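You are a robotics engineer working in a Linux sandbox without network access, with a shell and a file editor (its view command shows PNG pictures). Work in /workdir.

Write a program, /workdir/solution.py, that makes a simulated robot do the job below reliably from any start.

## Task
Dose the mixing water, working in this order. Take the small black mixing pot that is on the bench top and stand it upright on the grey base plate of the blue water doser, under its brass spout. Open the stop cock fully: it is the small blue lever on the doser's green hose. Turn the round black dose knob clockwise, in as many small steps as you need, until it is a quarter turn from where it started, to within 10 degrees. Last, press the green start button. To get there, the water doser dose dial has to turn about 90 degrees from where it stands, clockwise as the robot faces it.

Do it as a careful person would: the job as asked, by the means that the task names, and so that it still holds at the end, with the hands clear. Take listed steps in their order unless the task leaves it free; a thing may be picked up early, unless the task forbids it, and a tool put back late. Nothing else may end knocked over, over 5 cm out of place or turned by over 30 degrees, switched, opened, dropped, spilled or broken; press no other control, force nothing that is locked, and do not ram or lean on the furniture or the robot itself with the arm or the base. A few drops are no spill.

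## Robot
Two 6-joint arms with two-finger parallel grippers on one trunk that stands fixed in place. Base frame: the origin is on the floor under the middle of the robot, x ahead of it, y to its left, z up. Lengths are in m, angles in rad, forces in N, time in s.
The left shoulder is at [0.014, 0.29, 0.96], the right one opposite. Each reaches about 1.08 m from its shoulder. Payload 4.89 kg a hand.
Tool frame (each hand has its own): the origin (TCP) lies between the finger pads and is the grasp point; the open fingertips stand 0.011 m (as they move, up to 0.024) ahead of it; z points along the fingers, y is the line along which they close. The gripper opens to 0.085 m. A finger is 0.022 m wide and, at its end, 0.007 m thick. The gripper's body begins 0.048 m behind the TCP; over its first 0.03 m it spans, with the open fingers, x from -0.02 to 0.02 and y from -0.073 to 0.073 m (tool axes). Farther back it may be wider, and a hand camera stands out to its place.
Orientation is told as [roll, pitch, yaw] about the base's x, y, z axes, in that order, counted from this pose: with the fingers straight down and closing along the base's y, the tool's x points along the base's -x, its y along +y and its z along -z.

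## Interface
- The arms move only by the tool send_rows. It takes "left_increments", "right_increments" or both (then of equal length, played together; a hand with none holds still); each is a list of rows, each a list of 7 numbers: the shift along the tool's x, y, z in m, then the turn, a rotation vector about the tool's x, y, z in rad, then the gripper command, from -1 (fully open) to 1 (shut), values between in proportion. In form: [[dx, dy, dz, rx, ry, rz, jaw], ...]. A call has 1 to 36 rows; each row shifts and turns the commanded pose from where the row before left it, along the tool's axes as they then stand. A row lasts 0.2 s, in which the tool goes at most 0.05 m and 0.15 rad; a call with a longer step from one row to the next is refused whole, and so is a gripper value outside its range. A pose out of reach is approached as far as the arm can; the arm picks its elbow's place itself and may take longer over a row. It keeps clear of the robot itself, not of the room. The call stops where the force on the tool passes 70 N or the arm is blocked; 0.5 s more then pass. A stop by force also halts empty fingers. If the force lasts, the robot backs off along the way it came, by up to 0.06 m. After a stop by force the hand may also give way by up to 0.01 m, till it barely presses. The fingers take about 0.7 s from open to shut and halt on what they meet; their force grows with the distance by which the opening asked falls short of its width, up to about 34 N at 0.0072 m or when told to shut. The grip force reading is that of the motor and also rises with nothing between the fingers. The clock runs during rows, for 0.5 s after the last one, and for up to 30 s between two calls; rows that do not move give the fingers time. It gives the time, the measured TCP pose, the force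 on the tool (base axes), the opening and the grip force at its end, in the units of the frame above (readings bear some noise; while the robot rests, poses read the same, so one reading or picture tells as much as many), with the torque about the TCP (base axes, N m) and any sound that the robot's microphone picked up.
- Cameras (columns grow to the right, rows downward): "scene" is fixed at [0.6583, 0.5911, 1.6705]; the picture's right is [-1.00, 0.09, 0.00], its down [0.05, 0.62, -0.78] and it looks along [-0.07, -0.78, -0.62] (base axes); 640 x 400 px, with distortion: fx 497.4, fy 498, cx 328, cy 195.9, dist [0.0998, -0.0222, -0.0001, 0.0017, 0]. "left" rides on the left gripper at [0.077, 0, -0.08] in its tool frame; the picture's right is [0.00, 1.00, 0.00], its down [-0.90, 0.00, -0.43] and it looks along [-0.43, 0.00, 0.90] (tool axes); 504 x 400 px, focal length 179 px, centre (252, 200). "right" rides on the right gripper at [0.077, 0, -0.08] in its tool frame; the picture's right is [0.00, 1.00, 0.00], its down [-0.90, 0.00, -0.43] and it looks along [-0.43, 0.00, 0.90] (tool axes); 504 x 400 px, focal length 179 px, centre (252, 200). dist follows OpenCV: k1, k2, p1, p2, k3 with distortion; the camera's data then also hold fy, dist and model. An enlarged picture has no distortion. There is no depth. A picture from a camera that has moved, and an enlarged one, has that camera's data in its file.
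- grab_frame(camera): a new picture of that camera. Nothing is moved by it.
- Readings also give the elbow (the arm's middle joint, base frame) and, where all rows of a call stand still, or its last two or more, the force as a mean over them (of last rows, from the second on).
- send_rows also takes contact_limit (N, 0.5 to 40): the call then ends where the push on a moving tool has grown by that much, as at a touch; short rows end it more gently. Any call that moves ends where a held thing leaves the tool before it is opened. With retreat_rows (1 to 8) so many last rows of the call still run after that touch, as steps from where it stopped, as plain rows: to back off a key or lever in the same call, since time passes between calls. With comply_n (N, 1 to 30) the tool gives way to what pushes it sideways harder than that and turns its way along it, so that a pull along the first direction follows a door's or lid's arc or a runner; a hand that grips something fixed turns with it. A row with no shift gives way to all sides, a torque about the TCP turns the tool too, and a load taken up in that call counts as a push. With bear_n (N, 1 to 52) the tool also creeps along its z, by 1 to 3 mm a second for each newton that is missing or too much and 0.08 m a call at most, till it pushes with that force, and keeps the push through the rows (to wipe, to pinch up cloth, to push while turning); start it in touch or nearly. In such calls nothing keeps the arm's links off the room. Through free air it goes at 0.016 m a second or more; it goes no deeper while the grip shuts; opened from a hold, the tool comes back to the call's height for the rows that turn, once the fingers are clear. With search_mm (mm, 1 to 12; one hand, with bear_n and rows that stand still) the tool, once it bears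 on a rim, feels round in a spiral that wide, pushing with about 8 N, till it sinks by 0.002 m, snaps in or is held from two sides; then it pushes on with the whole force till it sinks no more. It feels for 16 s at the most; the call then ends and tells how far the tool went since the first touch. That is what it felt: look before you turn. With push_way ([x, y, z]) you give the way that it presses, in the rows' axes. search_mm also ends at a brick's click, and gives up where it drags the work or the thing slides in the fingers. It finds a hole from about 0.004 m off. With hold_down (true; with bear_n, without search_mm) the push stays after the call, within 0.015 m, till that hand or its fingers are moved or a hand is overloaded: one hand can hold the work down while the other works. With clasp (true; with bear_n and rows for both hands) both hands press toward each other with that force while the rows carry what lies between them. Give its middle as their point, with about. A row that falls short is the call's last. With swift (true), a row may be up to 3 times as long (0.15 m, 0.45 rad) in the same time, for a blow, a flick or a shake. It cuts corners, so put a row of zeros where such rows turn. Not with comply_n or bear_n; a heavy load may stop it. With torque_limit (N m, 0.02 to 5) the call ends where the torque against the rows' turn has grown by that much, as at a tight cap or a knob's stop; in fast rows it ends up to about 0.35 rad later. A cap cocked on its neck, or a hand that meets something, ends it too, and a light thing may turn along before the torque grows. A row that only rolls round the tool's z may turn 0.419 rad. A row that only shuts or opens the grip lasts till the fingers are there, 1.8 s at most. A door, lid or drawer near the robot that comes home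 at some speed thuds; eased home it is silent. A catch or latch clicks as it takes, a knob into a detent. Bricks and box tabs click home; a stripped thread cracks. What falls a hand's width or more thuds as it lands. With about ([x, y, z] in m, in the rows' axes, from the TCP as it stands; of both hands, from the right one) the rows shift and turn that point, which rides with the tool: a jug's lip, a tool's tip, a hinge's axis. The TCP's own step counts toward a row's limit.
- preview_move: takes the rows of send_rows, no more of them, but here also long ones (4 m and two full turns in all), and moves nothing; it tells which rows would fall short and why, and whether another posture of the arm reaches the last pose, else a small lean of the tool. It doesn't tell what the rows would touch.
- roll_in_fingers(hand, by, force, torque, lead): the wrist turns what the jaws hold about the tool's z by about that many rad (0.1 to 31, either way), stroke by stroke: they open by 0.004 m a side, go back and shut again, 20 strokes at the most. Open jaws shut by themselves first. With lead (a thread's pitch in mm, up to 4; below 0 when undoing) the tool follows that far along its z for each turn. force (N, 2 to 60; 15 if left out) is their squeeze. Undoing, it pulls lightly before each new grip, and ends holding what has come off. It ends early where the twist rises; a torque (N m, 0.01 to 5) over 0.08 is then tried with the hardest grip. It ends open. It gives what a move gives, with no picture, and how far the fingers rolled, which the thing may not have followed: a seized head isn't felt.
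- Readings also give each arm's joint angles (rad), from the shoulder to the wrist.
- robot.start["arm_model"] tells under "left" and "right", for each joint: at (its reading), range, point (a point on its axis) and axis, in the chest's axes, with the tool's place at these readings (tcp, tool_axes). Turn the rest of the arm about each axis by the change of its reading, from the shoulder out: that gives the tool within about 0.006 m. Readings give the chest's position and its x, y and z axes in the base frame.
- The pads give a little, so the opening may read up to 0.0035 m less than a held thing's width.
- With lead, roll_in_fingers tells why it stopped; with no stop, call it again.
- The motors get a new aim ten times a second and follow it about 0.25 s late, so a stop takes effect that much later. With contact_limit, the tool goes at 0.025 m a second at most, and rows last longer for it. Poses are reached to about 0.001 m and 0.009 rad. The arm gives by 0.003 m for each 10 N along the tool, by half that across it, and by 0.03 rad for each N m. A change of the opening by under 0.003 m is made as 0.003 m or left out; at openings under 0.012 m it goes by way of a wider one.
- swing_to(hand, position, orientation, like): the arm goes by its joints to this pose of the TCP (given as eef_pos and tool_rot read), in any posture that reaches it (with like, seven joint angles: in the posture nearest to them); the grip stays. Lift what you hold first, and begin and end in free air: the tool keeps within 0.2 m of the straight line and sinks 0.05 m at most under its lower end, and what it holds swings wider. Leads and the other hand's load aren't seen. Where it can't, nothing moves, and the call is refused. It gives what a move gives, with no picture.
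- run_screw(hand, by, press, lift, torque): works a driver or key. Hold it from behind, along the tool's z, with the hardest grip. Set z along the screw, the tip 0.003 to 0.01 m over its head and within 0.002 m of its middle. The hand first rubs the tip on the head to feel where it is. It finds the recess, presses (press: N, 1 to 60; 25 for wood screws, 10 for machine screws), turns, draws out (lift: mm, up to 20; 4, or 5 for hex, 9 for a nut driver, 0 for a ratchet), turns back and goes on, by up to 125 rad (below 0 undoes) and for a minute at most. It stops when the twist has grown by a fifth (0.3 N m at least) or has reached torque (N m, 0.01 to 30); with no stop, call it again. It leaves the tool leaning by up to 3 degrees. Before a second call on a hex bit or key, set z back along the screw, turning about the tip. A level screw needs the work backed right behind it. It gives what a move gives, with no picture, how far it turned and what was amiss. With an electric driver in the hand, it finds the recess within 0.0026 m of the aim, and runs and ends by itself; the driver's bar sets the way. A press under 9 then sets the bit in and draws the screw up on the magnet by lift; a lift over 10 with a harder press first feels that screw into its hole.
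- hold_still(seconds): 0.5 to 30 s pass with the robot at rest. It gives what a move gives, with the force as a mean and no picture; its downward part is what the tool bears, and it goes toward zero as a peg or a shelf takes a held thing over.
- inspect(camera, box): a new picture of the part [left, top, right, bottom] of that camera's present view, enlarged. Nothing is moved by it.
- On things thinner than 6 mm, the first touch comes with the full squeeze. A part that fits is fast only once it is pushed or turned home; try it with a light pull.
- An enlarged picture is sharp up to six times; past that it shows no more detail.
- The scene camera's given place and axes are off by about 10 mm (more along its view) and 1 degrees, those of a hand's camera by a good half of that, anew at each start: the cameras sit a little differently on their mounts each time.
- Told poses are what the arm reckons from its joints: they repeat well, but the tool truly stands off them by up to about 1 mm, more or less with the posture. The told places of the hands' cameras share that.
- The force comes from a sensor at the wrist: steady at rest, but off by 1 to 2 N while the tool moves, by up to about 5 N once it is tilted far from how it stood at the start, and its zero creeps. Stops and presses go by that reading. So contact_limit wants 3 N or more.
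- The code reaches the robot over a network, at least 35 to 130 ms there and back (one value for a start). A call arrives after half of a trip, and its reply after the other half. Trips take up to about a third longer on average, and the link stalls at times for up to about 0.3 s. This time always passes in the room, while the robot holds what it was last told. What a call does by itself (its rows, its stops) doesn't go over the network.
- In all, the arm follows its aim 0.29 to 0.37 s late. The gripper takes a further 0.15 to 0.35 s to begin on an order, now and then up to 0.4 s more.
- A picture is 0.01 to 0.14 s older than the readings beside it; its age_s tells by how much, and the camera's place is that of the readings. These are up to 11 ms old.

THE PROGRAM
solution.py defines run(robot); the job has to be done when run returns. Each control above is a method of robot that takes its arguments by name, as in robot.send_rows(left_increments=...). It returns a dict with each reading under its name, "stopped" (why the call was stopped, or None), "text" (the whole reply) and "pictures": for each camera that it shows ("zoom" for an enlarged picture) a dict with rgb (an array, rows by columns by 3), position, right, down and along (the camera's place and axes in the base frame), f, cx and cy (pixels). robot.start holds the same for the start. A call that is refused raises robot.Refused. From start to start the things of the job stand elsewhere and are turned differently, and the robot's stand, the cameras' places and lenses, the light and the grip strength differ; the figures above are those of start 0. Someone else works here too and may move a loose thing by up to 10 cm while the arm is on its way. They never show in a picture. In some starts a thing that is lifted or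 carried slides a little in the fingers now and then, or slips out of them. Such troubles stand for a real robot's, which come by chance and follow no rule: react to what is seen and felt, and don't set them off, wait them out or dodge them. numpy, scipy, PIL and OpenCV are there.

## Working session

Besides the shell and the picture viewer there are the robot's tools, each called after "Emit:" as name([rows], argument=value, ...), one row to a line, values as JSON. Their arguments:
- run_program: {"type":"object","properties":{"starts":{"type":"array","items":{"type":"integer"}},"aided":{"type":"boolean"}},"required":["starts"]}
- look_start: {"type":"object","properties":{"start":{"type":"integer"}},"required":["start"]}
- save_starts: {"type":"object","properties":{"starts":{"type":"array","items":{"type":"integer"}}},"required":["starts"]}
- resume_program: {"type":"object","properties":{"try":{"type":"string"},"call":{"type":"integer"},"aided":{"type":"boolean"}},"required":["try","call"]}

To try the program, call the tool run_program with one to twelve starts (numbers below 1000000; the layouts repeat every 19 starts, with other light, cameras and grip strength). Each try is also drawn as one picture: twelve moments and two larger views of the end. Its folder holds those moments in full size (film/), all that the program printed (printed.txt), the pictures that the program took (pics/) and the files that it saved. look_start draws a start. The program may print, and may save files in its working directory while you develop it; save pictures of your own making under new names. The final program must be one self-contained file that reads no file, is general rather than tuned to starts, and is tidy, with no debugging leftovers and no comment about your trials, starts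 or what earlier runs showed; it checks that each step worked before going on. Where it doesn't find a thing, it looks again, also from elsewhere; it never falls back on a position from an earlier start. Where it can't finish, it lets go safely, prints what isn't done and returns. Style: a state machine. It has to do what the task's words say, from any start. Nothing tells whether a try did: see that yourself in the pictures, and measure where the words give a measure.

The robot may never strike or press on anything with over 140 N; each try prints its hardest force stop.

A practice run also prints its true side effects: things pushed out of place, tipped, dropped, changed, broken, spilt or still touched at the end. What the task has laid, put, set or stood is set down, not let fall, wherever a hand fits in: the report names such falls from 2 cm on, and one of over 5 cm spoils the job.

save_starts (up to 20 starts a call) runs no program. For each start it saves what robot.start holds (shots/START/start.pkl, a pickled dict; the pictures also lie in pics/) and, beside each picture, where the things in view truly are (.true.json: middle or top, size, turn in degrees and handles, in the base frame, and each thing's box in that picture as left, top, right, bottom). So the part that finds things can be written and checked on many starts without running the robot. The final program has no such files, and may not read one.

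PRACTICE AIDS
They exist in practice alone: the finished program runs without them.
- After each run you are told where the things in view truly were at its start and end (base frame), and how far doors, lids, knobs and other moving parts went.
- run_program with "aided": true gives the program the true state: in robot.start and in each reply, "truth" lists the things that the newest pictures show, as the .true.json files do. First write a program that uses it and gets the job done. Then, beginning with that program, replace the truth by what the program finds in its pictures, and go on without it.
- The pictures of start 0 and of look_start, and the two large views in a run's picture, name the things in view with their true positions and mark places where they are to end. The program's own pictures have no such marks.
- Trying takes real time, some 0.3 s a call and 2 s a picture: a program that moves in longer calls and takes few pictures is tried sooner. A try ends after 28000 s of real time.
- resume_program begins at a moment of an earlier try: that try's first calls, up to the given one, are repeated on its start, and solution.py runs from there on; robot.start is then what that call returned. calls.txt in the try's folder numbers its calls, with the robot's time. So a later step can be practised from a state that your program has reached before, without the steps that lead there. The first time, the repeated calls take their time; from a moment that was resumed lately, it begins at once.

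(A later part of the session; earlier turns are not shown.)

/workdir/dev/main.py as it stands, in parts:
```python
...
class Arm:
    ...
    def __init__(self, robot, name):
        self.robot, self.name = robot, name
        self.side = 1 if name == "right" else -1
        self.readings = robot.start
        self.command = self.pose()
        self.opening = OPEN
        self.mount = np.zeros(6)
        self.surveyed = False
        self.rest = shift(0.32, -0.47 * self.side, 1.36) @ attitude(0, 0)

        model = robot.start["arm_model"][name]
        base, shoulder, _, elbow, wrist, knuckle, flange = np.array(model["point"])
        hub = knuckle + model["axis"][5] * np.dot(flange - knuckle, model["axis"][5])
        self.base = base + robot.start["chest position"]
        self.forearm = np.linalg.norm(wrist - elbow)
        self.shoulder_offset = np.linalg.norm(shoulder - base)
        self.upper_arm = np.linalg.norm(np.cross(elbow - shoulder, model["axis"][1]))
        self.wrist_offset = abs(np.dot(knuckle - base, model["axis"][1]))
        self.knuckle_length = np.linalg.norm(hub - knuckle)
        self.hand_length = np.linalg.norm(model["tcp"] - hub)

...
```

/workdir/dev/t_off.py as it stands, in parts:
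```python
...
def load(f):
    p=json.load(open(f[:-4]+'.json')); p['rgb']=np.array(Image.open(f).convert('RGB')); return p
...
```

```bash
cd /workdir; sed -n 760,1300p dev/main.py; cat dev/t_off.py
```

```text
        try:
            self.take(self.arm)
        except Setback:
            self.planner.doser = None
            return self.find_doser
        return self.find_pot

    def survey_panel(self, arm):
        """See the panel from several sides and rolls; fit doser and camera mounts to it all."""
        count = 0
        for heading, tilt, roll in ((0, 55, 0), (20, 75, 65), (25, 85, 0), (-15, 75, -65),
                                    (10, 65, -30), (0, 70, 35)):
            plans = viewpoints(PANEL_CENTRE, (0.28, 0.24, 0.33), around(heading, 12, 2),
                               around(tilt, 8, 1), around(roll, 15, 1))
            try:
                self.travel(arm, self.choose(plans, arm.opening, arms=[arm])[1][0])
            except Setback:
                continue
            seen = spot_panel(arm.look(carried(self.doser, PANEL_CENTRE), 0.15))
            if seen is None:
                note('panel not seen')  # DEV
                continue
            self.sightings.append((arm, seen[1]))
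            count += 1
            if count >= 4 and self.fit_sightings():
                arm.surveyed = True
                return
        raise Setback(f"the {arm.name} camera could not measure the panel")

    def fit_sightings(self):
        arms = list(self.arms.values())
        spread = np.tile((0.01, 0.01, 0.01, 0.02, 0.02, 0.02), len(arms))

        def errors(values):
            mounts = dict(zip(arms, values[4:].reshape(-1, 6)))
            for arm, edges in self.sightings:
                edges.view.set_mount(mounts[arm])
            doser = level_pose(values)
            return np.concatenate([edge_errors(edges, doser) for _, edges in self.sightings]
                                  + [values[4:] / spread])

        guess = np.concatenate([self.doser_values] + [arm.mount for arm in arms])
        values = fit(errors, least_squares(errors, guess, x_scale=1e-3).x)
        note('fit', values[:3], np.degrees(values[3]), values[4:] * 1000, np.median(np.abs(errors(values))))  # DEV
        if np.median(np.abs(errors(values))) > 0.8:
            return False
        self.doser_values, self.planner.doser = values[:4], level_pose(values)
        for arm, mount in zip(arms, values[4:].reshape(-1, 6)):
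            arm.mount = mount
        return True

    # ------------------------------------------------------------ the pot

    def pot_stands_right(self):
        pot = self.planner.pot
        note('pot', pot[:3, 3], 'tilt', np.degrees(np.arccos(min(1, pot[2, 2]))))  # DEV
        return (np.hypot(*pot[:2, 3]) < POT_TOLERANCE and abs(pot[2, 3]) < 0.008
                and pot[2, 2] > np.cos(np.radians(5)))

    def see_pot_near(self, place):
        """Look for the pot round a place from where the hand is; tells whether it was seen."""
        pot = spot_pot(self.arm.look(), self.doser, place[:2] - 0.13, place[:2] + 0.13)
        if pot is not None:
            self.planner.pot = pot
        return pot is not None

    def find_pot(self):
        self.done.discard(self.STEPS[0])
        self.arm.grip(self.POT_OPENING)
        places = [(0.0, -0.27), (0.0, 0.0), (0.15, -0.3), (-0.05, -0.55), (0.0, 0.2)]
        if self.planner.pot is not None:
            places.insert(0, self.planner.pot[:2, 3])
        for x, y in places:
            try:
                view = self.look_from(viewpoints((x, y, 0.08), (0.4, 0.34, 0.46),
                                                 around(0, 15, 3), (42, 35, 50)))
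            except Setback:
                continue
            pot = spot_pot(view, self.doser, (-0.25, max(y - 0.4, -1.0)), (0.36, min(y + 0.4, 0.25)))
            if pot is not None:
                self.planner.pot = pot
                return self.check_pot if self.pot_stands_right() else self.grasp_pot
        raise Setback("the pot is not in sight")

    def plan_pot(self):
        """Key poses: standoff, grasp, lifted, waypoint, over the plate, set down, standoff."""
        pot = self.planner.pot
        via = carry_waypoint(pot)

        def keys(side, tilt, heading, change):
            grip = rim_grip(side, tilt)
            grasp = pot @ turn("z", heading) @ grip
            lifted = shift(*pot[:2, 3], max(CARRY_HEIGHT, pot[2, 3] + 0.01))
            down = turn("z", heading + change) @ grip
            return [backed(grasp, self.POT_STANDOFF), grasp, lifted @ turn("z", heading) @ grip,
                    shift(*via) @ turn("z", heading + change / 2) @ grip,
                    shift(0, 0, CARRY_HEIGHT) @ down, down, backed(down, self.POT_STANDOFF)]

        plans = plans_from(keys, (1, -1), (35, 25, 45), around(15, 20, 3), around(0, 25, 2))
        return self.choose(plans, self.POT_OPENING, touching=("pot",))

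    def grasp_pot(self):
        """Look again from close by, since the pot may be moved, then pinch its wall."""
        arm, keys = self.plan_pot()
        self.take(arm)
        arm.grip(self.POT_OPENING)
        self.travel(arm, keys[0])
        expected = self.planner.pot
        if not self.see_pot_near(expected[:3, 3]):
            return self.find_pot
        note('pot close', self.planner.pot[:3, 3], 'tilt', np.degrees(np.arccos(min(1, self.planner.pot[2, 2]))))  # DEV
        if np.linalg.norm((self.planner.pot - expected)[:3, 3]) > 0.015:
            return self.grasp_pot
        correction = self.doser @ self.planner.pot @ np.linalg.inv(self.doser @ expected)
        keys[:2] = correction @ keys[:2]
        keys[2, :2, 3] += (self.doser @ (self.planner.pot - expected))[:2, 3]
        self.pot_keys = keys
        self.way_out = [keys[0]]
        arm.follow([keys[0]])
        if not arm.follow([keys[1]], step=0.005, contact_limit=5):
            raise Setback("the fingers met something before the pot's wall was between them")
        self.holding = True
        if not 0.003 < arm.grip(0.0) < 0.015:
            raise Setback("the fingers did not shut on the pot's wall")
        note('gripped', arm.reading('opening'), arm.reading('wrist_force'))  # DEV
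        return self.carry_pot

    def carry_pot(self):
        """Carry the pot low and by feel, and lower it until the plate bears it."""
        arm = self.arm
        _, _, lifted, via, over, down, _ = self.pot_keys
        for pose in (lifted, via, over):
            reached = arm.follow([pose], step=0.01, swing=4.0, contact_limit=6)
            note('carry', reached, arm.readings['stopped'], arm.reading('opening'), arm.reading('wrist_force'), arm.reading('ft_torque'), arm.readings['clock'])  # DEV
            arm.look()  # DEV
            self.planner.pot = shift(*(np.linalg.inv(self.doser) @ arm.command
                                       @ np.linalg.inv(down) @ self.doser)[:2, 3], 0)
            if arm.reading("opening") < 0.003:
                raise Setback("the pot slipped out of the fingers")
            if not reached:
                raise Setback(f"the carry was stopped: {arm.readings['stopped']}")
        arm.follow([shift(0, 0, -0.012) @ down], step=0.002, contact_limit=4)
        note('set down', arm.readings['stopped'], arm.reading('opening'), arm.reading('wrist_force'), (arm.pose() - down)[:3, 3])  # DEV
        arm.grip(self.POT_OPENING)
        self.holding = False
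        self.way_out = [backed(arm.command, self.POT_STANDOFF)]
        self.withdraw()
        return self.check_pot

    def check_pot(self):
        if not (self.see_pot_near(np.zeros(3)) and self.pot_stands_right()):
            return self.find_pot
        self.done.add(self.STEPS[0])
        return self.open_cock

    # ------------------------------------------------------------ the stop cock

    def read_lever(self):
        middle = LEVER_HUB + (0, 0.025, -0.025)
        for heading in (0, 20, -20):
            view = self.look_from(viewpoints(middle, (0.28, 0.34, 0.4), around(heading, 10, 2),
                                             (72, 80, 62)), middle, 0.075)
            angle = stripe_angle(view, view.excess("b", "r"),
                                 self.doser @ shift(*LEVER_HUB) @ shift(-0.003, 0, 0),
                                 np.arange(-190, -79, 4), (0.02, 0.066), 0.015, 0.08)
            note('lever', angle)  # DEV
            if angle is not None:
                return angle
        raise Setback("the lever is not in sight")

    def open_cock(self):
        """Push the lever round with the shut fingertips until its stop is felt."""
        angle = self.read_lever()
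        if angle < LEVER_OPEN + LEVER_TOLERANCE:
            self.done.add(self.STEPS[1])
            return self.turn_knob

        def keys(heading, tilt, roll):
            def behind(lever):
                place = carried(shift(*LEVER_HUB) @ turn("x", lever), (0, -0.022, 0.056))
                return backed(shift(*place) @ attitude(heading, tilt, roll), FINGERTIP - 0.012)
            arc = [behind(lever) for lever in np.linspace(angle + 12, LEVER_OPEN, 9)]
            return [backed(arc[0], 0.1), *arc, backed(shift(0, 0.015, 0) @ arc[-1], 0.12)]

        plans = plans_from(keys, around(0, 10, 3), (80, 90, 70, 60), around(0, 45, 2))
        arm, keys = self.choose(plans, 0.0, touching=("lever", "valve"))
        self.take(arm)
        self.travel(arm, keys[0])
        arm.grip(0.0)
        self.way_out = [keys[0]]
        if not arm.follow([keys[1]], step=0.005, contact_limit=6):
            raise Setback("the fingers met something on the way to the lever")
        left = self.doser[:3, 1]
        limit = min(5 + 2 * self.visits[self.open_cock], 14)
        if arm.follow(keys[2:-2], step=0.005, contact_limit=limit):
            arm.follow([keys[-2], shift(*-0.015 * left) @ keys[-2]], step=0.002, contact_limit=limit)
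        note('lever pushed', arm.readings['stopped'], arm.reading('wrist_force'), (arm.pose() - keys[-2])[:3, 3])  # DEV
        eased = shift(*0.012 * left) @ arm.command
        self.way_out = [eased, backed(eased, 0.12)]
        self.withdraw()
        return self.open_cock

    # ------------------------------------------------------------ the dose knob

    def read_knob(self):
        for heading in (0, 15, -15):
            view = self.look_from(viewpoints(KNOB_TOP, (0.2, 0.25), around(heading, 8, 2),
                                             (80, 72)), KNOB_TOP, 0.04)
            angle = stripe_angle(view, view.brightness(), self.doser @ shift(*KNOB_TOP),
                                 np.arange(-180, 180, 4), (0.008, 0.017), 0.0028, 0.35)
            note('knob', angle)  # DEV
            if angle is not None:
                return angle
        raise Setback("the knob's pointer is not in sight")

    def turn_knob(self):
        """Grip the knob's bar, roll the hand by what is missing, and read the pointer again."""
        angle = self.read_knob()
        if self.knob_start is None:
            self.knob_start = angle
        missing = (self.knob_start + KNOB_TURN - angle + 180) % 360 - 180
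        if abs(missing) < KNOB_TOLERANCE:
            self.done.add(self.STEPS[2])
            return self.press_start

        def keys(share, flip):
            start, end = (backed(shift(*KNOB_TOP) @ attitude(0, 90, angle + flip + roll),
                                 FINGERTIP - 0.016) for roll in (0, share * missing))
            return [backed(start, 0.06), start, end, backed(end, 0.06)]

        arm, keys = self.choose(plans_from(keys, (1.0, 0.5), (0, 180)), self.KNOB_OPENING,
                                touching=("knob", "housing"))
        self.take(arm)
        self.travel(arm, keys[0])
        arm.grip(self.KNOB_OPENING)
        self.way_out = [keys[0]]
        if not arm.follow([keys[1]], step=0.005, contact_limit=6):
            raise Setback("the fingers met something on the way to the knob")
        if 0.007 < arm.grip(0.0) < 0.018:
            note('knob gripped', arm.reading('opening'), arm.reading('wrist_force'))  # DEV
            arm.follow([keys[2]], swing=4.0, torque_limit=0.6)
            note('knob turned', arm.readings['stopped'], arm.reading('wrist_force'), arm.reading('ft_torque'))  # DEV
        arm.grip(self.KNOB_OPENING)
        self.way_out = [backed(arm.command, 0.06)]
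        self.withdraw()
        return self.turn_knob

    # ------------------------------------------------------------ the start button

    def read_display(self):
        middle = np.array([PANEL_X, np.mean(DISPLAY[:2]), np.mean(DISPLAY[2:])])
        view = self.look_from(viewpoints(middle, (0.24, 0.28), around(0, 10, 3), (75, 65)),
                              middle, 0.06)
        return display_face(view, self.doser)

    def press_start(self):
        """With the pot seen in its place once more, press until the button bottoms."""
        self.look_from(viewpoints((0, 0, 0.08), (0.32, 0.38), around(0, 15, 3), (45, 50, 40)))
        if not (self.see_pot_near(np.zeros(3)) and self.pot_stands_right()):
            return self.find_pot
        if self.idle_display is None:
            self.idle_display = self.read_display()

        def keys(heading, tilt):
            touch = backed(shift(*START_BUTTON) @ attitude(heading, tilt), FINGERTIP)
            return [shift(-0.05, 0, 0) @ touch, shift(0.005, 0, 0) @ touch]

        arm, keys = self.choose(plans_from(keys, around(0, 8, 2), (90, 82)), 0.0,
                                touching=("buttons", "housing"))
        self.take(arm)
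        self.travel(arm, keys[0])
        arm.grip(0.0)
        self.way_out = [keys[0]]
        beyond = shift(*0.006 * self.doser[:3, 0]) @ keys[1]
        arm.follow([beyond], step=0.002, contact_limit=min(5 + 2 * self.visits[self.press_start], 14))
        note('pressed', arm.readings['stopped'], arm.reading('wrist_force'), (arm.pose() - keys[1])[:3, 3])  # DEV
        self.withdraw()
        return self.watch_dose

    def watch_dose(self):
        """The press has taken if the display has counted up; wait until it stands still."""
        face = self.read_display()
        for _ in range(20):
            self.robot.hold_still(seconds=3)
            face, before = self.read_display(), face
            note('display', cv2.matchTemplate(face, before[5:-5, 5:-5], cv2.TM_CCOEFF_NORMED).max(), cv2.matchTemplate(face, self.idle_display[5:-5, 5:-5], cv2.TM_CCOEFF_NORMED).max())  # DEV
            if same_reading(face, before):
                break
        if same_reading(face, self.idle_display):
            return self.press_start
        self.done.add(self.STEPS[3])
        return None

    def finish(self):
        try:
            self.let_go()
            self.park(self.arm)
        except (Setback, self.robot.Refused) as setback:
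            print(f"finish: {setback}")
        undone = [step for step in self.STEPS if step not in self.done]
        print("Not done: " + "; ".join(undone) if undone else "The water is dosed.")


def run(robot):
    Job(robot).run()


def note(*a):  # DEV
    np.set_printoptions(precision=4, suppress=True, linewidth=200)  # DEV
    print('   ', *[round(float(x), 4) if isinstance(x, (float, np.floating)) else x for x in a])  # DEV
import sys,pickle,json,time; sys.path.insert(0,'dev')
from main import *
import main
from PIL import Image
np.set_printoptions(precision=4,suppress=True,linewidth=200)
class R: pass
r=R(); r.start=pickle.load(open('shots/0/start.pkl','rb'))
for n in ('right','left'):
    a=Arm(r,n); c,e=a.links(a.pose()); print(n,a.upper_arm,a.forearm,a.shoulder_offset,a.wrist_offset,a.knuckle_length,a.hand_length,e); print(c[2],r.start[n+'_elbow'],np.array(r.start['arm_model'][n]['point'])[4])
    print(a.pose()@shift(*CAMERA)@turn("YZ",(-25.5,90))); print(View(r.start['pictures'][n],np.zeros(6)).pose)
def load(f):
    p=json.load(open(f[:-4]+'.json')); p['rgb']=np.array(Image.open(f).convert('RGB')); return p
import glob
m,g=pickle.load(open('dev/m004.pkl','rb')); D=shift(.83,-.05,.872)
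for f in sorted(glob.glob('runs/004_start0/pics/*.png'))[3:32]+['runs/003_start0/pics/003_right.png','runs/006_start0/pics/005_right.png','runs/006_start0/pics/031_right.png']:
    v=View(load(f),m[:6]); t=time.time(); s=spot_panel(v); t1=time.time(); p=spot_pot(v,D,(-.25,-.9),(.36,.25))
    print(f[-16:],None if s is None else (s[0],len(s[1].points)),None if p is None else (p[:3,3],p[:2,2]),round(t1-t,2),round(time.time()-t1,2))
for f in ['084_right','117_right','149_zoom']:
    v=View(load(f'runs/006_start0/pics/{f}.png'),m[:6]); t=time.time()
    print(stripe_angle(v,v.brightness(),D@shift(*KNOB_TOP),np.arange(-180,180,4),(0.008,0.017),0.0028,0.1),stripe_angle(v,v.excess('b','r'),D@shift(*LEVER_HUB)@shift(-.003,0,0),np.arange(-190,-79,4),(0.02,0.066),0.015,0.08),time.time()-t)
```

```bash
cd /workdir; python3 - <<'E'
s=open('dev/main.py').read()
s=s.replace('''        model = robot.start["arm_model"][name]
        base, shoulder, _, elbow, wrist, knuckle, flange = np.array(model["point"])
''','''        model = {key: np.array(robot.start["arm_model"][name][key])
                 for key in ("point", "axis", "tcp")}
        base, shoulder, _, elbow, wrist, knuckle, flange = model["point"]
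''')
open('dev/main.py','w').write(s)
E
python3 dev/t_off.py; python3 -c "
import pickle
s=pickle.load(open('shots/0/start.pkl','rb'))
print(s['arm_model']['right']); print([k for k in s])"
```

```text
right 0.42498444139805824 0.3920199102086525 0.13804361629572007 0.1340103 0.09993553916061182 0.2420400948004305 0.10500000000000002
(array([ 0.0141, -0.4419,  1.3819]), array([ 0.3334, -0.2907,  1.5517]), 0.042) [0.0112, -0.435, 1.382] [ 0.3308 -0.2842  0.5918]
[[ 0.001   0.9026  0.4305  0.2894]
 [ 1.     -0.0009 -0.0004 -0.1267]
 [-0.      0.4305 -0.9026  1.3897]
 [ 0.      0.      0.      1.    ]]
[[ 0.      0.903   0.4296  0.2897]
 [ 1.      0.0008 -0.0016 -0.1268]
 [-0.0017  0.4296 -0.903   1.3903]
 [ 0.      0.      0.      1.    ]]
left 0.42496792786486987 0.3920346158185525 0.13796535797076018 0.13404952999999997 0.10002901624498109 0.24204004542404112 0.105
(array([-0.0325,  0.4528,  1.3735]), array([0.2962, 0.336 , 1.5523]), 0.042) [-0.0351, 0.446, 1.3729] [0.2935 0.3296 0.5923]
[[ 0.002   0.9026  0.4305  0.2686]
 [ 1.     -0.0018 -0.0009  0.1764]
 [-0.      0.4305 -0.9026  1.3903]
 [ 0.      0.      0.      1.    ]]
[[-0.0003  0.9026  0.4304  0.2678]
 [ 1.      0.0015 -0.0024  0.1766]
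 [-0.0028  0.4304 -0.9026  1.3894]
 [ 0.      0.      0.      1.    ]]
cs/005_right.png (array([ 0.8285, -0.0502,  0.8721,  0.0133]), 64) None 0.02 0.12
ics/006_zoom.png (array([ 0.8294, -0.0503,  0.8722,  0.0019]), 64) None 0.02 0.08
cs/009_right.png (array([ 0.8286, -0.0509,  0.8724, -0.0016]), 64) None 0.02 0.09
ics/010_zoom.png (array([ 0.8293, -0.0507,  0.8723, -0.0022]), 64) None 0.02 0.1
cs/014_right.png (array([ 0.8286, -0.05  ,  0.8725,  0.005 ]), 64) None 0.02 0.08
ics/015_zoom.png (array([ 0.8294, -0.0503,  0.8724,  0.0016]), 64) None 0.02 0.08
cs/018_right.png (array([ 0.8291, -0.051 ,  0.8726, -0.0022]), 64) None 0.02 0.09
ics/019_zoom.png (array([ 0.8296, -0.051 ,  0.8723, -0.0014]), 64) None 0.02 0.09
cs/023_right.png (array([ 0.8292, -0.0509,  0.8719, -0.0046]), 62) None 0.03 0.07
ics/024_zoom.png (array([ 0.8293, -0.0507,  0.8719, -0.0031]), 62) None 0.03 0.07
cs/028_right.png (array([ 0.8294, -0.0505,  0.8724,  0.004 ]), 64) None 0.02 0.1
ics/029_zoom.png (array([ 0.8294, -0.0504,  0.8724,  0.0012]), 54) None 0.02 0.09
cs/033_right.png (array([ 0.8292, -0.0501,  0.8723,  0.005 ]), 64) None 0.02 0.09
ics/034_zoom.png (array([ 0.8291, -0.0504,  0.8722, -0.0017]), 56) None 0.03 0.09
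cs/038_right.png None None 0.02 0.09
ics/039_zoom.png None None 0.01 0.08
cs/042_right.png None None 0.01 0.08
ics/043_zoom.png None None 0.01 0.08
cs/047_right.png (array([ 0.8281, -0.0506,  0.8719,  0.0037]), 59) (array([-0.0056, -0.2925, -0.0103]), array([-0.0022, -0.0065])) 0.02 0.12
ics/048_zoom.png None None 0.02 0.09
cs/052_right.png None (array([-0.0076, -0.2983, -0.0092]), array([0.0048, 0.0068])) 0.02 0.12
ics/053_zoom.png None None 0.01 0.1
cs/056_right.png None None 0.01 0.1
ics/057_zoom.png None None 0.02 0.1
cs/061_right.png None (array([-0.0047, -0.2958, -0.0105]), array([0.0019, 0.002 ])) 0.01 0.12
ics/062_zoom.png None None 0.01 0.09
cs/065_right.png None None 0.01 0.1
ics/066_zoom.png None None 0.01 0.09
cs/075_right.png None None 0.01 0.08
cs/003_right.png (array([ 0.8289, -0.0508,  0.8723,  0.0161]), 63) (array([-0.0026, -0.2971, -0.0112]), array([-0.0014,  0.0015])) 0.02 0.13
cs/005_right.png None (array([-0.0065, -0.2961, -0.011 ]), array([ 0.0069, -0.0027])) 0.01 0.12
cs/031_right.png None (array([-0.0001,  0.0022,  0.0007]), array([ 0.0072, -0.0006])) 0.01 0.11
-60.0 -180.5 0.12135720252990723
30.0 None 0.11780691146850586
30.0 -180.0 0.11635160446166992
{'at': [0.44174, -0.11903, 0.0, 1.2418, 1.12207, 1.5701, 0.44262], 'range': [[-2.96706, 2.96706], [-1.65806, 1.95477], [0.0, 0.0], [0.03491, 2.86234], [-1.15192, 4.76475], [-2.96706, 2.96706], [-3.05433, 3.05433]], 'point': [[0.06, -0.42, 0.0], [0.001, -0.2952, 0.0], [0.001, -0.2952, 0.0], [0.0114, -0.4353, 0.422], [0.3308, -0.2842, 0.5918], [0.2765, -0.1694, 0.5918], [0.3668, -0.1267, 0.4918]], 'axis': [[0.0, 0.0, 1.0], [-0.4274, 0.904, 0.0], [0.0, 0.0, 0.0], [-0.4274, 0.904, 0.0], [0.4274, -0.904, 0.0], [-0.904, -0.4274, 0.0006], [-0.0008, 0.0003, -1.0]], 'slides': [False, False, False, False, False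, False, False], 'tcp': [0.3667, -0.1266, 0.3497], 'tool_axes': [[-1.0, 0.0009, 0.0008], [0.0009, 1.0, 0.0003], [-0.0008, 0.0003, -1.0]]}
['stopped', 'text', 'clock', 'left_eef_pos', 'left_tool_rot', 'left_wrist_force', 'left_ft_torque', 'left_opening', 'left_grasp_force', 'left_joint angles', 'left_elbow', 'right_eef_pos', 'right_tool_rot', 'right_wrist_force', 'right_ft_torque', 'right_opening', 'right_grasp_force', 'right_joint angles', 'right_elbow', 'chest position', 'chest axes', 'pictures', 'arm_model']
```

```bash
cd /workdir; ls shots/0 shots/0/pics; cat shots/11/pics/*scene.true.json | head -c 3000
```

```text
shots/0:
pics
start.pkl

shots/0/pics:
000_left.json
000_left.png
000_left.true.json
000_right.json
000_right.png
000_right.true.json
000_scene.json
000_scene.png
000_scene.true.json
{"time_s": 0.0, "things": [{"name": "mixing pot", "centre": [0.54, -0.7, 0.915], "size": [0.15, 0.146, 0.111], "yaw": -31.0, "tilt": 0, "foot_top_z": [0.86, 0.971], "box": [298, 176, 366, 250]}, {"name": "doser stand", "top": [0.693, -0.481, 0.872], "size": [0.16, 0.16], "yaw": 135.0}, {"name": "water doser stop cock", "centre": [0.867, -0.374, 1.09], "handles": [[0.88, -0.358, 1.09]], "moves": "turns", "axis": [-0.71, 0.71, 0.0], "pivot": [0.865, -0.413, 1.09], "now": 0.0, "shut_open": [0.0, 90.0], "box": [110, 245, 161, 284]}, {"name": "water doser dose dial", "centre": [0.711, -0.402, 1.2], "handles": [[0.706, -0.398, 1.2]], "moves": "turns", "axis": [0.71, -0.71, 0.0], "pivot": [0.72, -0.412, 1.2], "now": 0.0, "shut_open": [0.0, 120.0], "box": [221, 180, 251, 202]}, {"name": "water doser start button", "centre": [0.647, -0.47, 1.17], "handles": [[0.644, -0.467, 1.17]], "moves": "slides", "axis": [0.71, -0.71, 0.0], "now": -0.0, "shut_open": [0.0, 0.005], "box": [270, 175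, 284, 190]}, {"name": "water doser stop button", "centre": [0.608, -0.509, 1.17], "handles": [[0.605, -0.506, 1.17]], "moves": "slides", "axis": [0.71, -0.71, 0.0], "now": -0.0, "shut_open": [0.0, 0.005], "box": [294, 162, 307, 176]}]}
```

```bash
cd /workdir; cp dev/main.py solution.py
```

```text
(no output)
```

Emit:
run_program(starts=[0])

```text
start 0: the program ran to its end; ended at 185 s after 106 calls; force stops 0; side effects: none; picture: runs/007_start0/film.png
truly, at the start (base frame, m): mixing pot middle [0.828, -0.346, 0.915], turned 53.0 degrees; doser stand top [0.83, -0.05, 0.872], turned 180.0 degrees; water doser stop cock middle [0.878, 0.148, 1.09], turned to 0.0 degrees (shut 0.0, open 90.0); water doser dose dial middle [0.787, 0.018, 1.2], turned to 0.0 degrees (shut 0.0, open 120.0); water doser start button middle [0.79, -0.075, 1.17], slid to -0.0 (shut 0.0, open 0.005); water doser stop button middle [0.79, -0.13, 1.17], slid to -0.0 (shut 0.0, open 0.005)
truly, at the end (base frame, m): mixing pot middle [0.831, -0.05, 0.927], turned 89.0 degrees; water doser stop cock middle [0.878, 0.12, 1.061], turned to 90.0 degrees (shut 0.0, open 90.0); water doser dose dial middle [0.787, 0.018, 1.2], turned to 89.1 degrees (shut 0.0, open 120.0); water doser start button middle [0.79, -0.075, 1.17], slid to -0.0 (shut 0.0, open 0.005)
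truly, parts that move: water doser stop cock turns from 0 (shut) to 90 (open) degrees: 0 at the start, 0 to 90 on the way, 90 at the end; water doser dose dial turns from 0 (shut) to 120 (open) degrees: 0 at the start, 0 to 89.1 on the way, 89.1 at the end; water doser start button slides from 0 (shut) to 5 (open) mm: -0 at the start, -0 to 4.5 on the way, -0 at the end; water doser stop button slides from 0 (shut) to 5 (open) mm: -0 at the start, -0 to -0 on the way, -0 at the end; water doser motor valve turns from 0 (shut) to 90 (open) degrees: 0 at the start, 0 to 89.5 on the way, -0 at the end; plaster mixer paddle turns from 0 (shut) to 360 (open) degrees: 0 at the start, 0 to 0 on the way, 0 at the end; plaster mixer speed dial turns from 0 (shut) to 90 (open) degrees: 0 at the start, 0 to 0 on the way, 0 at the end; plaster mixer head slides from 0 (shut) to 155 (open) mm: 0 at the start, 0 to 0 on the way, 0 at the end
85 best 0.0774 rank 3
    fit [ 0.8297 -0.0506  0.8721] -0.0883 [-2.4461  5.6427 -4.5724 -2.684  -4.9508 11.0243  0.      0.      0.      0.      0.      0.    ] 0.2535
    choose right margin 0.095 best 0.095 rank 0
    pot [-0.0027 -0.2973 -0.0098] tilt 0.5651
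    choose right margin 0.0159 best 0.0189 rank 1
    pot close [-0.0044 -0.2964 -0.0118] tilt 0.3264
    gripped 0.0059 [0.6, 0.2, 2.1]
    carry True None 0.0059 [0.4, 0.2, -1.1] [0.04, 0.1, -0.01] 42.1
    carry True None 0.0059 [0.1, -0.5, -0.4] [0.1, 0.11, 0.04] 48.9
    carry True None 0.0059 [0.0, 0.8, -0.3] [-0.05, 0.11, -0.05] 55.7
    set down stopped in row 11 (right hand): the force on the tool changed by as much as was asked; the commanded pose now lies on the row's line, as far along as the tool got 0.0059 [0.9, 0.3, 1.1] [-0.      0.0007  0.0012]
    pot [-0.0018 -0.0005  0.0002] tilt 0.3725
    choose right margin 0.0557 best 0.095 rank 0
    lever -90.0
    choose right margin 0.0231 best 0.0231 rank 4
    choose left margin 0.0351 best 0.0351 rank 2
    choose left margin 0.077 best 0.095 rank 0
    choose left margin 0.036 best 0.0406 rank 6
    choose left margin 0.0503 best 0.0643 rank 4
    choose left margin 0.095 best 0.095 rank 0
    fit [ 0.8298 -0.0505  0.8719] -0.0208 [ -3.0728   5.374   -4.3851  -3.0941  -2.4154  10.9037  -0.6384  -4.5202   0.3345  -9.8636 -18.2594  -2.0374] 0.2865
    lever pushed stopped in row 10 (left hand): the force on the tool changed by as much as was asked; the commanded pose now lies on the row's line, as far along as the tool got [-1.4, 2.8, 1.3] [0.0003 0.0009 0.0013]
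    choose left margin 0.0749 best 0.095 rank 0
    lever -180.0
    choose left margin 0.0724 best 0.095 rank 0
    knob -61.0
    choose left margin 0.0377 best 0.0377 rank 0
    knob gripped 0.0121 [-0.2, 0.0, 3.7]
    knob turned None [-0.2, 1.7, 2.6] [-0.02, -0.24, -0.33]
    choose left margin 0.0724 best 0.095 rank 0
    knob 28.5
    choose left margin 0.0798 best 0.095 rank 0
    pot [ 0.0003 -0.0003  0.0005] tilt 0.2129
    choose left margin 0.0562 best 0.095 rank 0
    choose left margin 0.0439 best 0.0439 rank 0
    pressed stopped in row 30 (left hand): the force on the tool changed by as much as was asked; the commanded pose now lies on the row's line, as far along as the tool got [-3.3, 1.1, 0.2] [-0.0014 -0.0006  0.0006]
    choose left margin 0.0562 best 0.095 rank 0
    choose left margin 0.0562 best 0.095 rank 0
    display 0.9997 0.8685
The water is dosed.
```

```bash
cd /workdir; cat runs/007_start0/printed.txt | head -20; cat runs/007_start0/calls.txt | cut -c1-150 | head -120
```

```text
    rough doser [ 0.8313 -0.0469  0.864   0.029 ]
    choose right margin 0.0885 best 0.095 rank 0
    choose right margin 0.095 best 0.095 rank 0
    choose right margin 0.095 best 0.095 rank 0
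    choose right margin 0.0685 best 0.0774 rank 3
    fit [ 0.8297 -0.0506  0.8721] -0.0883 [-2.4461  5.6427 -4.5724 -2.684  -4.9508 11.0243  0.      0.      0.      0.      0.      0.    ] 0.2535
    choose right margin 0.095 best 0.095 rank 0
    pot [-0.0027 -0.2973 -0.0098] tilt 0.5651
    choose right margin 0.0159 best 0.0189 rank 1
    pot close [-0.0044 -0.2964 -0.0118] tilt 0.3264
    gripped 0.0059 [0.6, 0.2, 2.1]
    carry True None 0.0059 [0.4, 0.2, -1.1] [0.04, 0.1, -0.01] 42.1
    carry True None 0.0059 [0.1, -0.5, -0.4] [0.1, 0.11, 0.04] 48.9
    carry True None 0.0059 [0.0, 0.8, -0.3] [-0.05, 0.11, -0.05] 55.7
    set down stopped in row 11 (right hand): the force on the tool changed by as much as was asked; the commanded pose now lies on the row's line, as far along as the tool got 0.0059 [0.9, 0.3, 1.1] [-0.      0.0007  0.0012]
    pot [-0.0018 -0.0005  0.0002] tilt 0.3725
    choose right margin 0.0557 best 0.095 rank 0
    lever -90.0
    choose right margin 0.0231 best 0.0231 rank 4
    choose left margin 0.0351 best 0.0351 rank 2
1 2.7 s send_rows
2 3.8 s hold_still
3 6.3 s send_rows
4 7.4 s hold_still
5 7.5 s grab_frame
6 9.9 s send_rows
7 11.0 s hold_still
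8 11.0 s inspect
9 13.6 s send_rows
10 14.7 s hold_still
11 14.8 s inspect
12 17.5 s send_rows
13 18.6 s hold_still
14 18.7 s inspect
15 21.4 s send_rows
16 22.5 s hold_still
17 22.6 s inspect
18 24.1 s send_rows
19 27.3 s send_rows
20 28.3 s hold_still
21 28.4 s grab_frame
22 31.2 s send_rows
23 32.3 s hold_still
24 32.4 s grab_frame
25 33.3 s send_rows
26 38.5 s send_rows
27 40.4 s send_rows
28 42.1 s send_rows
29 42.2 s grab_frame
30 48.9 s send_rows
31 49.0 s grab_frame
32 55.7 s send_rows
33 55.8 s grab_frame
34 58.5 s send_rows
35 59.8 s send_rows
36 62.1 s send_rows
37 63.2 s hold_still
38 63.3 s grab_frame
39 65.7 s send_rows
40 66.7 s hold_still
41 66.8 s inspect
42 73.0 s send_rows
43 74.0 s hold_still
44 79.0 s send_rows
45 80.1 s hold_still
46 80.1 s inspect
47 83.8 s send_rows
48 85.9 s send_rows
49 86.9 s hold_still
50 87.0 s inspect
51 88.9 s send_rows
52 92.1 s send_rows
53 93.1 s hold_still
54 93.2 s inspect
55 96.2 s send_rows
56 97.2 s hold_still
57 97.3 s inspect
58 101.3 s send_rows
59 102.3 s hold_still
60 104.3 s send_rows
61 109.0 s send_rows
62 113.9 s send_rows
63 116.5 s send_rows
64 119.0 s send_rows
65 120.1 s hold_still
66 122.2 s send_rows
67 123.3 s hold_still
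68 123.4 s inspect
69 125.4 s send_rows
70 126.4 s hold_still
71 126.5 s inspect
72 129.2 s send_rows
73 130.3 s hold_still
74 131.8 s send_rows
75 134.9 s send_rows
76 136.5 s send_rows
77 141.8 s send_rows
78 143.1 s send_rows
79 144.8 s send_rows
80 145.9 s hold_still
81 147.6 s send_rows
82 148.7 s hold_still
83 148.7 s inspect
84 150.6 s send_rows
85 151.7 s hold_still
86 151.7 s grab_frame
87 151.8 s grab_frame
88 154.0 s send_rows
89 155.0 s hold_still
90 155.1 s inspect
91 157.1 s send_rows
92 158.1 s hold_still
93 159.6 s send_rows
94 166.3 s send_rows
95 167.8 s send_rows
96 168.8 s hold_still
97 170.8 s send_rows
98 171.8 s hold_still
99 171.9 s inspect
100 175.5 s hold_still
101 176.4 s send_rows
102 177.5 s hold_still
103 177.5 s inspect
104 178.6 s hold_still
105 184.1 s send_rows
106 185.2 s hold_still
```

View /workdir/runs/007_start0/film.png

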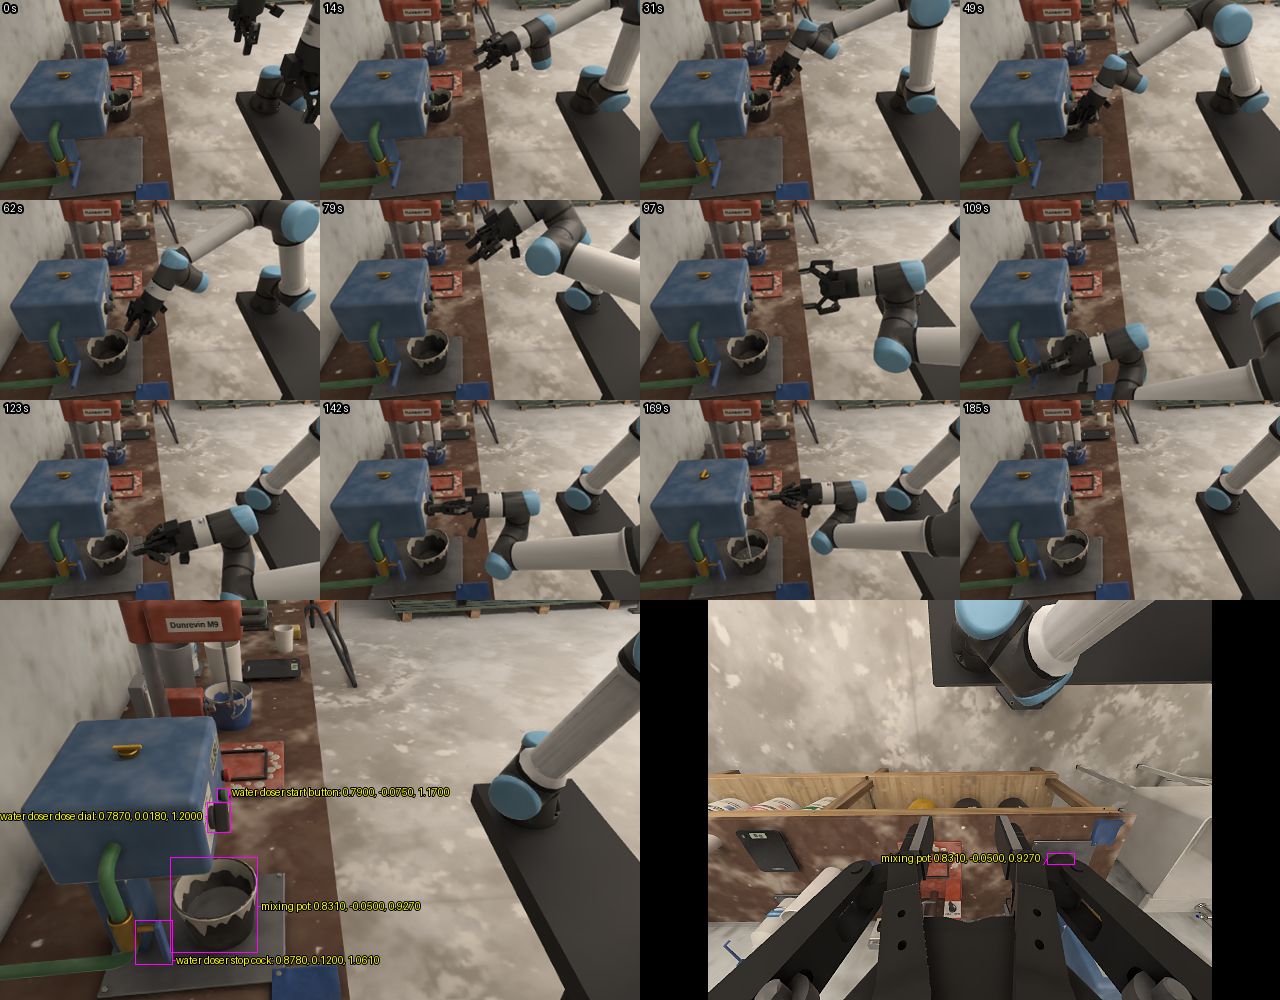

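```bash
cd /workdir; python3 - <<'E'
s=open('dev/main.py').read()
s=s.replace("""    print('   ', *[round(float(x), 4) if isinstance(x, (float, np.floating)) else x for x in a])  # DEV""","""    print('   ', *[round(float(x), 4) if isinstance(x, (float, np.floating)) else (x[:28] if isinstance(x, str) else x) for x in a], file=open('notes.txt', 'a'))  # DEV""")
open('dev/main.py','w').write(s)
E
cp dev/main.py solution.py
```

```text
(no output)
```

Emit:
run_program(starts=[11,15,8,12])

```text
start 11: the program ran to its end; ended at 204 s after 117 calls; force stops 0; side effects: none; picture: runs/008_start11/film.png
truly, at the start (base frame, m): mixing pot middle [0.54, -0.7, 0.915], turned -31.0 degrees; doser stand top [0.693, -0.481, 0.872], turned 135.0 degrees; water doser stop cock middle [0.867, -0.374, 1.09], turned to 0.0 degrees (shut 0.0, open 90.0); water doser dose dial middle [0.711, -0.402, 1.2], turned to 0.0 degrees (shut 0.0, open 120.0); water doser start button middle [0.647, -0.47, 1.17], slid to -0.0 (shut 0.0, open 0.005); water doser stop button middle [0.608, -0.509, 1.17], slid to -0.0 (shut 0.0, open 0.005)
truly, at the end (base frame, m): mixing pot middle [0.695, -0.481, 0.927], turned -29.0 degrees; water doser stop cock middle [0.847, -0.394, 1.061], turned to 90.0 degrees (shut 0.0, open 90.0); water doser dose dial middle [0.711, -0.402, 1.2], turned to 89.9 degrees (shut 0.0, open 120.0); water doser start button middle [0.647, -0.47, 1.17], slid to -0.0 (shut 0.0, open 0.005); water doser stop button middle [0.608, -0.509, 1.17], slid to -0.0 (shut 0.0, open 0.005); plaster mixer head middle [0.338, -0.903, 1.302], slid to 0.0 (shut 0.0, open 0.155); water doser motor valve middle [0.75, -0.537, 1.277], turned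 to -0.0 degrees (shut 0.0, open 90.0)
truly, parts that move: water doser stop cock turns from 0 (shut) to 90 (open) degrees: 0 at the start, 0 to 90 on the way, 90 at the end; water doser dose dial turns from 0 (shut) to 120 (open) degrees: 0 at the start, 0 to 90.1 on the way, 89.9 at the end; water doser start button slides from 0 (shut) to 5 (open) mm: -0 at the start, -0 to 4.5 on the way, -0 at the end; water doser stop button slides from 0 (shut) to 5 (open) mm: -0 at the start, -0 to -0 on the way, -0 at the end; water doser motor valve turns from 0 (shut) to 90 (open) degrees: 0 at the start, 0 to 89.5 on the way, -0 at the end; plaster mixer paddle turns from 0 (shut) to 360 (open) degrees: 0 at the start, 0 to 0 on the way, 0 at the end; plaster mixer speed dial turns from 0 (shut) to 90 (open) degrees: 0 at the start, 0 to 0 on the way, 0 at the end; plaster mixer head slides from 0 (shut) to 155 (open) mm: 0 at the start, 0 to 0 on the way, 0 at the end
grasp_pot: the fingers did not shut on the pot's wall
The water is dosed.

start 15: the program ran to its end; ended at 231 s after 124 calls; force stops 0; side effects: none; picture: runs/008_start15/film.png
truly, at the start (base frame, m): mixing pot middle [0.966, -0.345, 0.915], turned 84.0 degrees; doser stand top [0.78, 0.0, 0.872], turned 180.0 degrees; water doser stop cock middle [0.828, 0.198, 1.09], turned to 0.0 degrees (shut 0.0, open 90.0); water doser dose dial middle [0.737, 0.068, 1.2], turned to 0.0 degrees (shut 0.0, open 120.0); water doser start button middle [0.74, -0.025, 1.17], slid to -0.0 (shut 0.0, open 0.005); plaster mixer head middle [0.827, -0.55, 1.302], slid to 0.0 (shut 0.0, open 0.155)
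truly, at the end (base frame, m): mixing pot middle [0.782, 0.001, 0.927], turned 132.0 degrees; water doser stop cock middle [0.828, 0.17, 1.061], turned to 90.0 degrees (shut 0.0, open 90.0); water doser dose dial middle [0.737, 0.068, 1.2], turned to 89.4 degrees (shut 0.0, open 120.0); water doser start button middle [0.74, -0.025, 1.17], slid to -0.0 (shut 0.0, open 0.005)
truly, parts that move: water doser stop cock turns from 0 (shut) to 90 (open) degrees: 0 at the start, 0 to 90 on the way, 90 at the end; water doser dose dial turns from 0 (shut) to 120 (open) degrees: 0 at the start, 0 to 89.4 on the way, 89.4 at the end; water doser start button slides from 0 (shut) to 5 (open) mm: -0 at the start, -0 to 4.5 on the way, -0 at the end; plaster mixer head slides from 0 (shut) to 155 (open) mm: 0 at the start, 0 to 0 on the way, 0 at the end; water doser stop button slides from 0 (shut) to 5 (open) mm: -0 at the start, -0 to -0 on the way, -0 at the end; water doser motor valve turns from 0 (shut) to 90 (open) degrees: 0 at the start, 0 to 89.5 on the way, -0 at the end; plaster mixer paddle turns from 0 (shut) to 360 (open) degrees: 0 at the start, 0 to 0 on the way, 0 at the end; plaster mixer speed dial turns from 0 (shut) to 90 (open) degrees: 0 at the start, 0 to 0 on the way, 0 at the end
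grasp_pot: the fingers met something before the pot's wall was between them
The water is dosed.

start 8: the program ran to its end; ended at 213 s after 120 calls; force stops 0; side effects: none; picture: runs/008_start8/film.png
truly, at the start (base frame, m): mixing pot middle [0.827, -0.305, 0.915], turned -6.0 degrees; doser stand top [0.93, 0.05, 0.872], turned 180.0 degrees; water doser stop cock middle [0.978, 0.248, 1.09], turned to 0.0 degrees (shut 0.0, open 90.0); water doser dose dial middle [0.887, 0.118, 1.2], turned to 0.0 degrees (shut 0.0, open 120.0); water doser start button middle [0.89, 0.025, 1.17], slid to -0.0 (shut 0.0, open 0.005)
truly, at the end (base frame, m): mixing pot middle [0.932, 0.051, 0.927], turned 20.0 degrees; water doser stop cock middle [0.978, 0.22, 1.061], turned to 90.0 degrees (shut 0.0, open 90.0); water doser dose dial middle [0.887, 0.118, 1.2], turned to 90.2 degrees (shut 0.0, open 120.0); water doser start button middle [0.89, 0.025, 1.17], slid to -0.0 (shut 0.0, open 0.005)
truly, parts that move: water doser stop cock turns from 0 (shut) to 90 (open) degrees: 0 at the start, 0 to 90 on the way, 90 at the end; water doser dose dial turns from 0 (shut) to 120 (open) degrees: 0 at the start, 0 to 90.2 on the way, 90.2 at the end; water doser start button slides from 0 (shut) to 5 (open) mm: -0 at the start, -0 to 4.5 on the way, -0 at the end; water doser stop button slides from 0 (shut) to 5 (open) mm: -0 at the start, -0 to -0 on the way, -0 at the end; water doser motor valve turns from 0 (shut) to 90 (open) degrees: 0 at the start, 0 to 89.5 on the way, -0 at the end; plaster mixer paddle turns from 0 (shut) to 360 (open) degrees: 0 at the start, 0 to 0 on the way, 0 at the end; plaster mixer speed dial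 turns from 0 (shut) to 90 (open) degrees: 0 at the start, 0 to 0 on the way, 0 at the end; plaster mixer head slides from 0 (shut) to 155 (open) mm: 0 at the start, 0 to 0 on the way, 0 at the end
grasp_pot: the fingers did not shut on the pot's wall
The water is dosed.

start 12: the program ran to its end; ended at 197 s after 111 calls; force stops 0; side effects: none; picture: runs/008_start12/film.png
truly, at the start (base frame, m): mixing pot middle [0.451, -0.783, 0.915], turned 86.0 degrees; doser stand top [0.622, -0.481, 0.872], turned 135.0 degrees; water doser stop cock middle [0.797, -0.374, 1.09], turned to 0.0 degrees (shut 0.0, open 90.0); water doser dose dial middle [0.64, -0.402, 1.2], turned to 0.0 degrees (shut 0.0, open 120.0); water doser start button middle [0.577, -0.47, 1.17], slid to -0.0 (shut 0.0, open 0.005); water doser stop button middle [0.538, -0.509, 1.17], slid to -0.0 (shut 0.0, open 0.005); water doser motor valve middle [0.679, -0.537, 1.277], turned to 0.0 degrees (shut 0.0, open 90.0)
truly, at the end (base frame, m): mixing pot middle [0.626, -0.483, 0.927], turned 88.0 degrees; doser stand top [0.622, -0.481, 0.872], turned 135.0 degrees; water doser stop cock middle [0.776, -0.394, 1.061], turned to 90.0 degrees (shut 0.0, open 90.0); water doser dose dial middle [0.64, -0.402, 1.2], turned to 88.0 degrees (shut 0.0, open 120.0); water doser start button middle [0.577, -0.47, 1.17], slid to -0.0 (shut 0.0, open 0.005); water doser stop button middle [0.538, -0.509, 1.17], slid to -0.0 (shut 0.0, open 0.005); water doser motor valve middle [0.679, -0.537, 1.277], turned to -0.0 degrees (shut 0.0, open 90.0); plaster mixer head middle [0.267, -0.903, 1.302], slid to 0.0 (shut 0.0, open 0.155)
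truly, parts that move: water doser stop cock turns from 0 (shut) to 90 (open) degrees: 0 at the start, 0 to 90 on the way, 90 at the end; water doser dose dial turns from 0 (shut) to 120 (open) degrees: 0 at the start, 0 to 88 on the way, 88 at the end; water doser start button slides from 0 (shut) to 5 (open) mm: -0 at the start, -0 to 4.6 on the way, -0 at the end; water doser stop button slides from 0 (shut) to 5 (open) mm: -0 at the start, -0 to -0 on the way, -0 at the end; water doser motor valve turns from 0 (shut) to 90 (open) degrees: 0 at the start, 0 to 89.5 on the way, -0 at the end; plaster mixer speed dial turns from 0 (shut) to 90 (open) degrees: 0 at the start, 0 to 0 on the way, 0 at the end; plaster mixer paddle turns from 0 (shut) to 360 (open) degrees: 0 at the start, 0 to 0 on the way, 0 at the end; plaster mixer head slides from 0 (shut) to 155 (open) mm: 0 at the start, 0 to 0 on the way, 0 at the end
The water is dosed.
```

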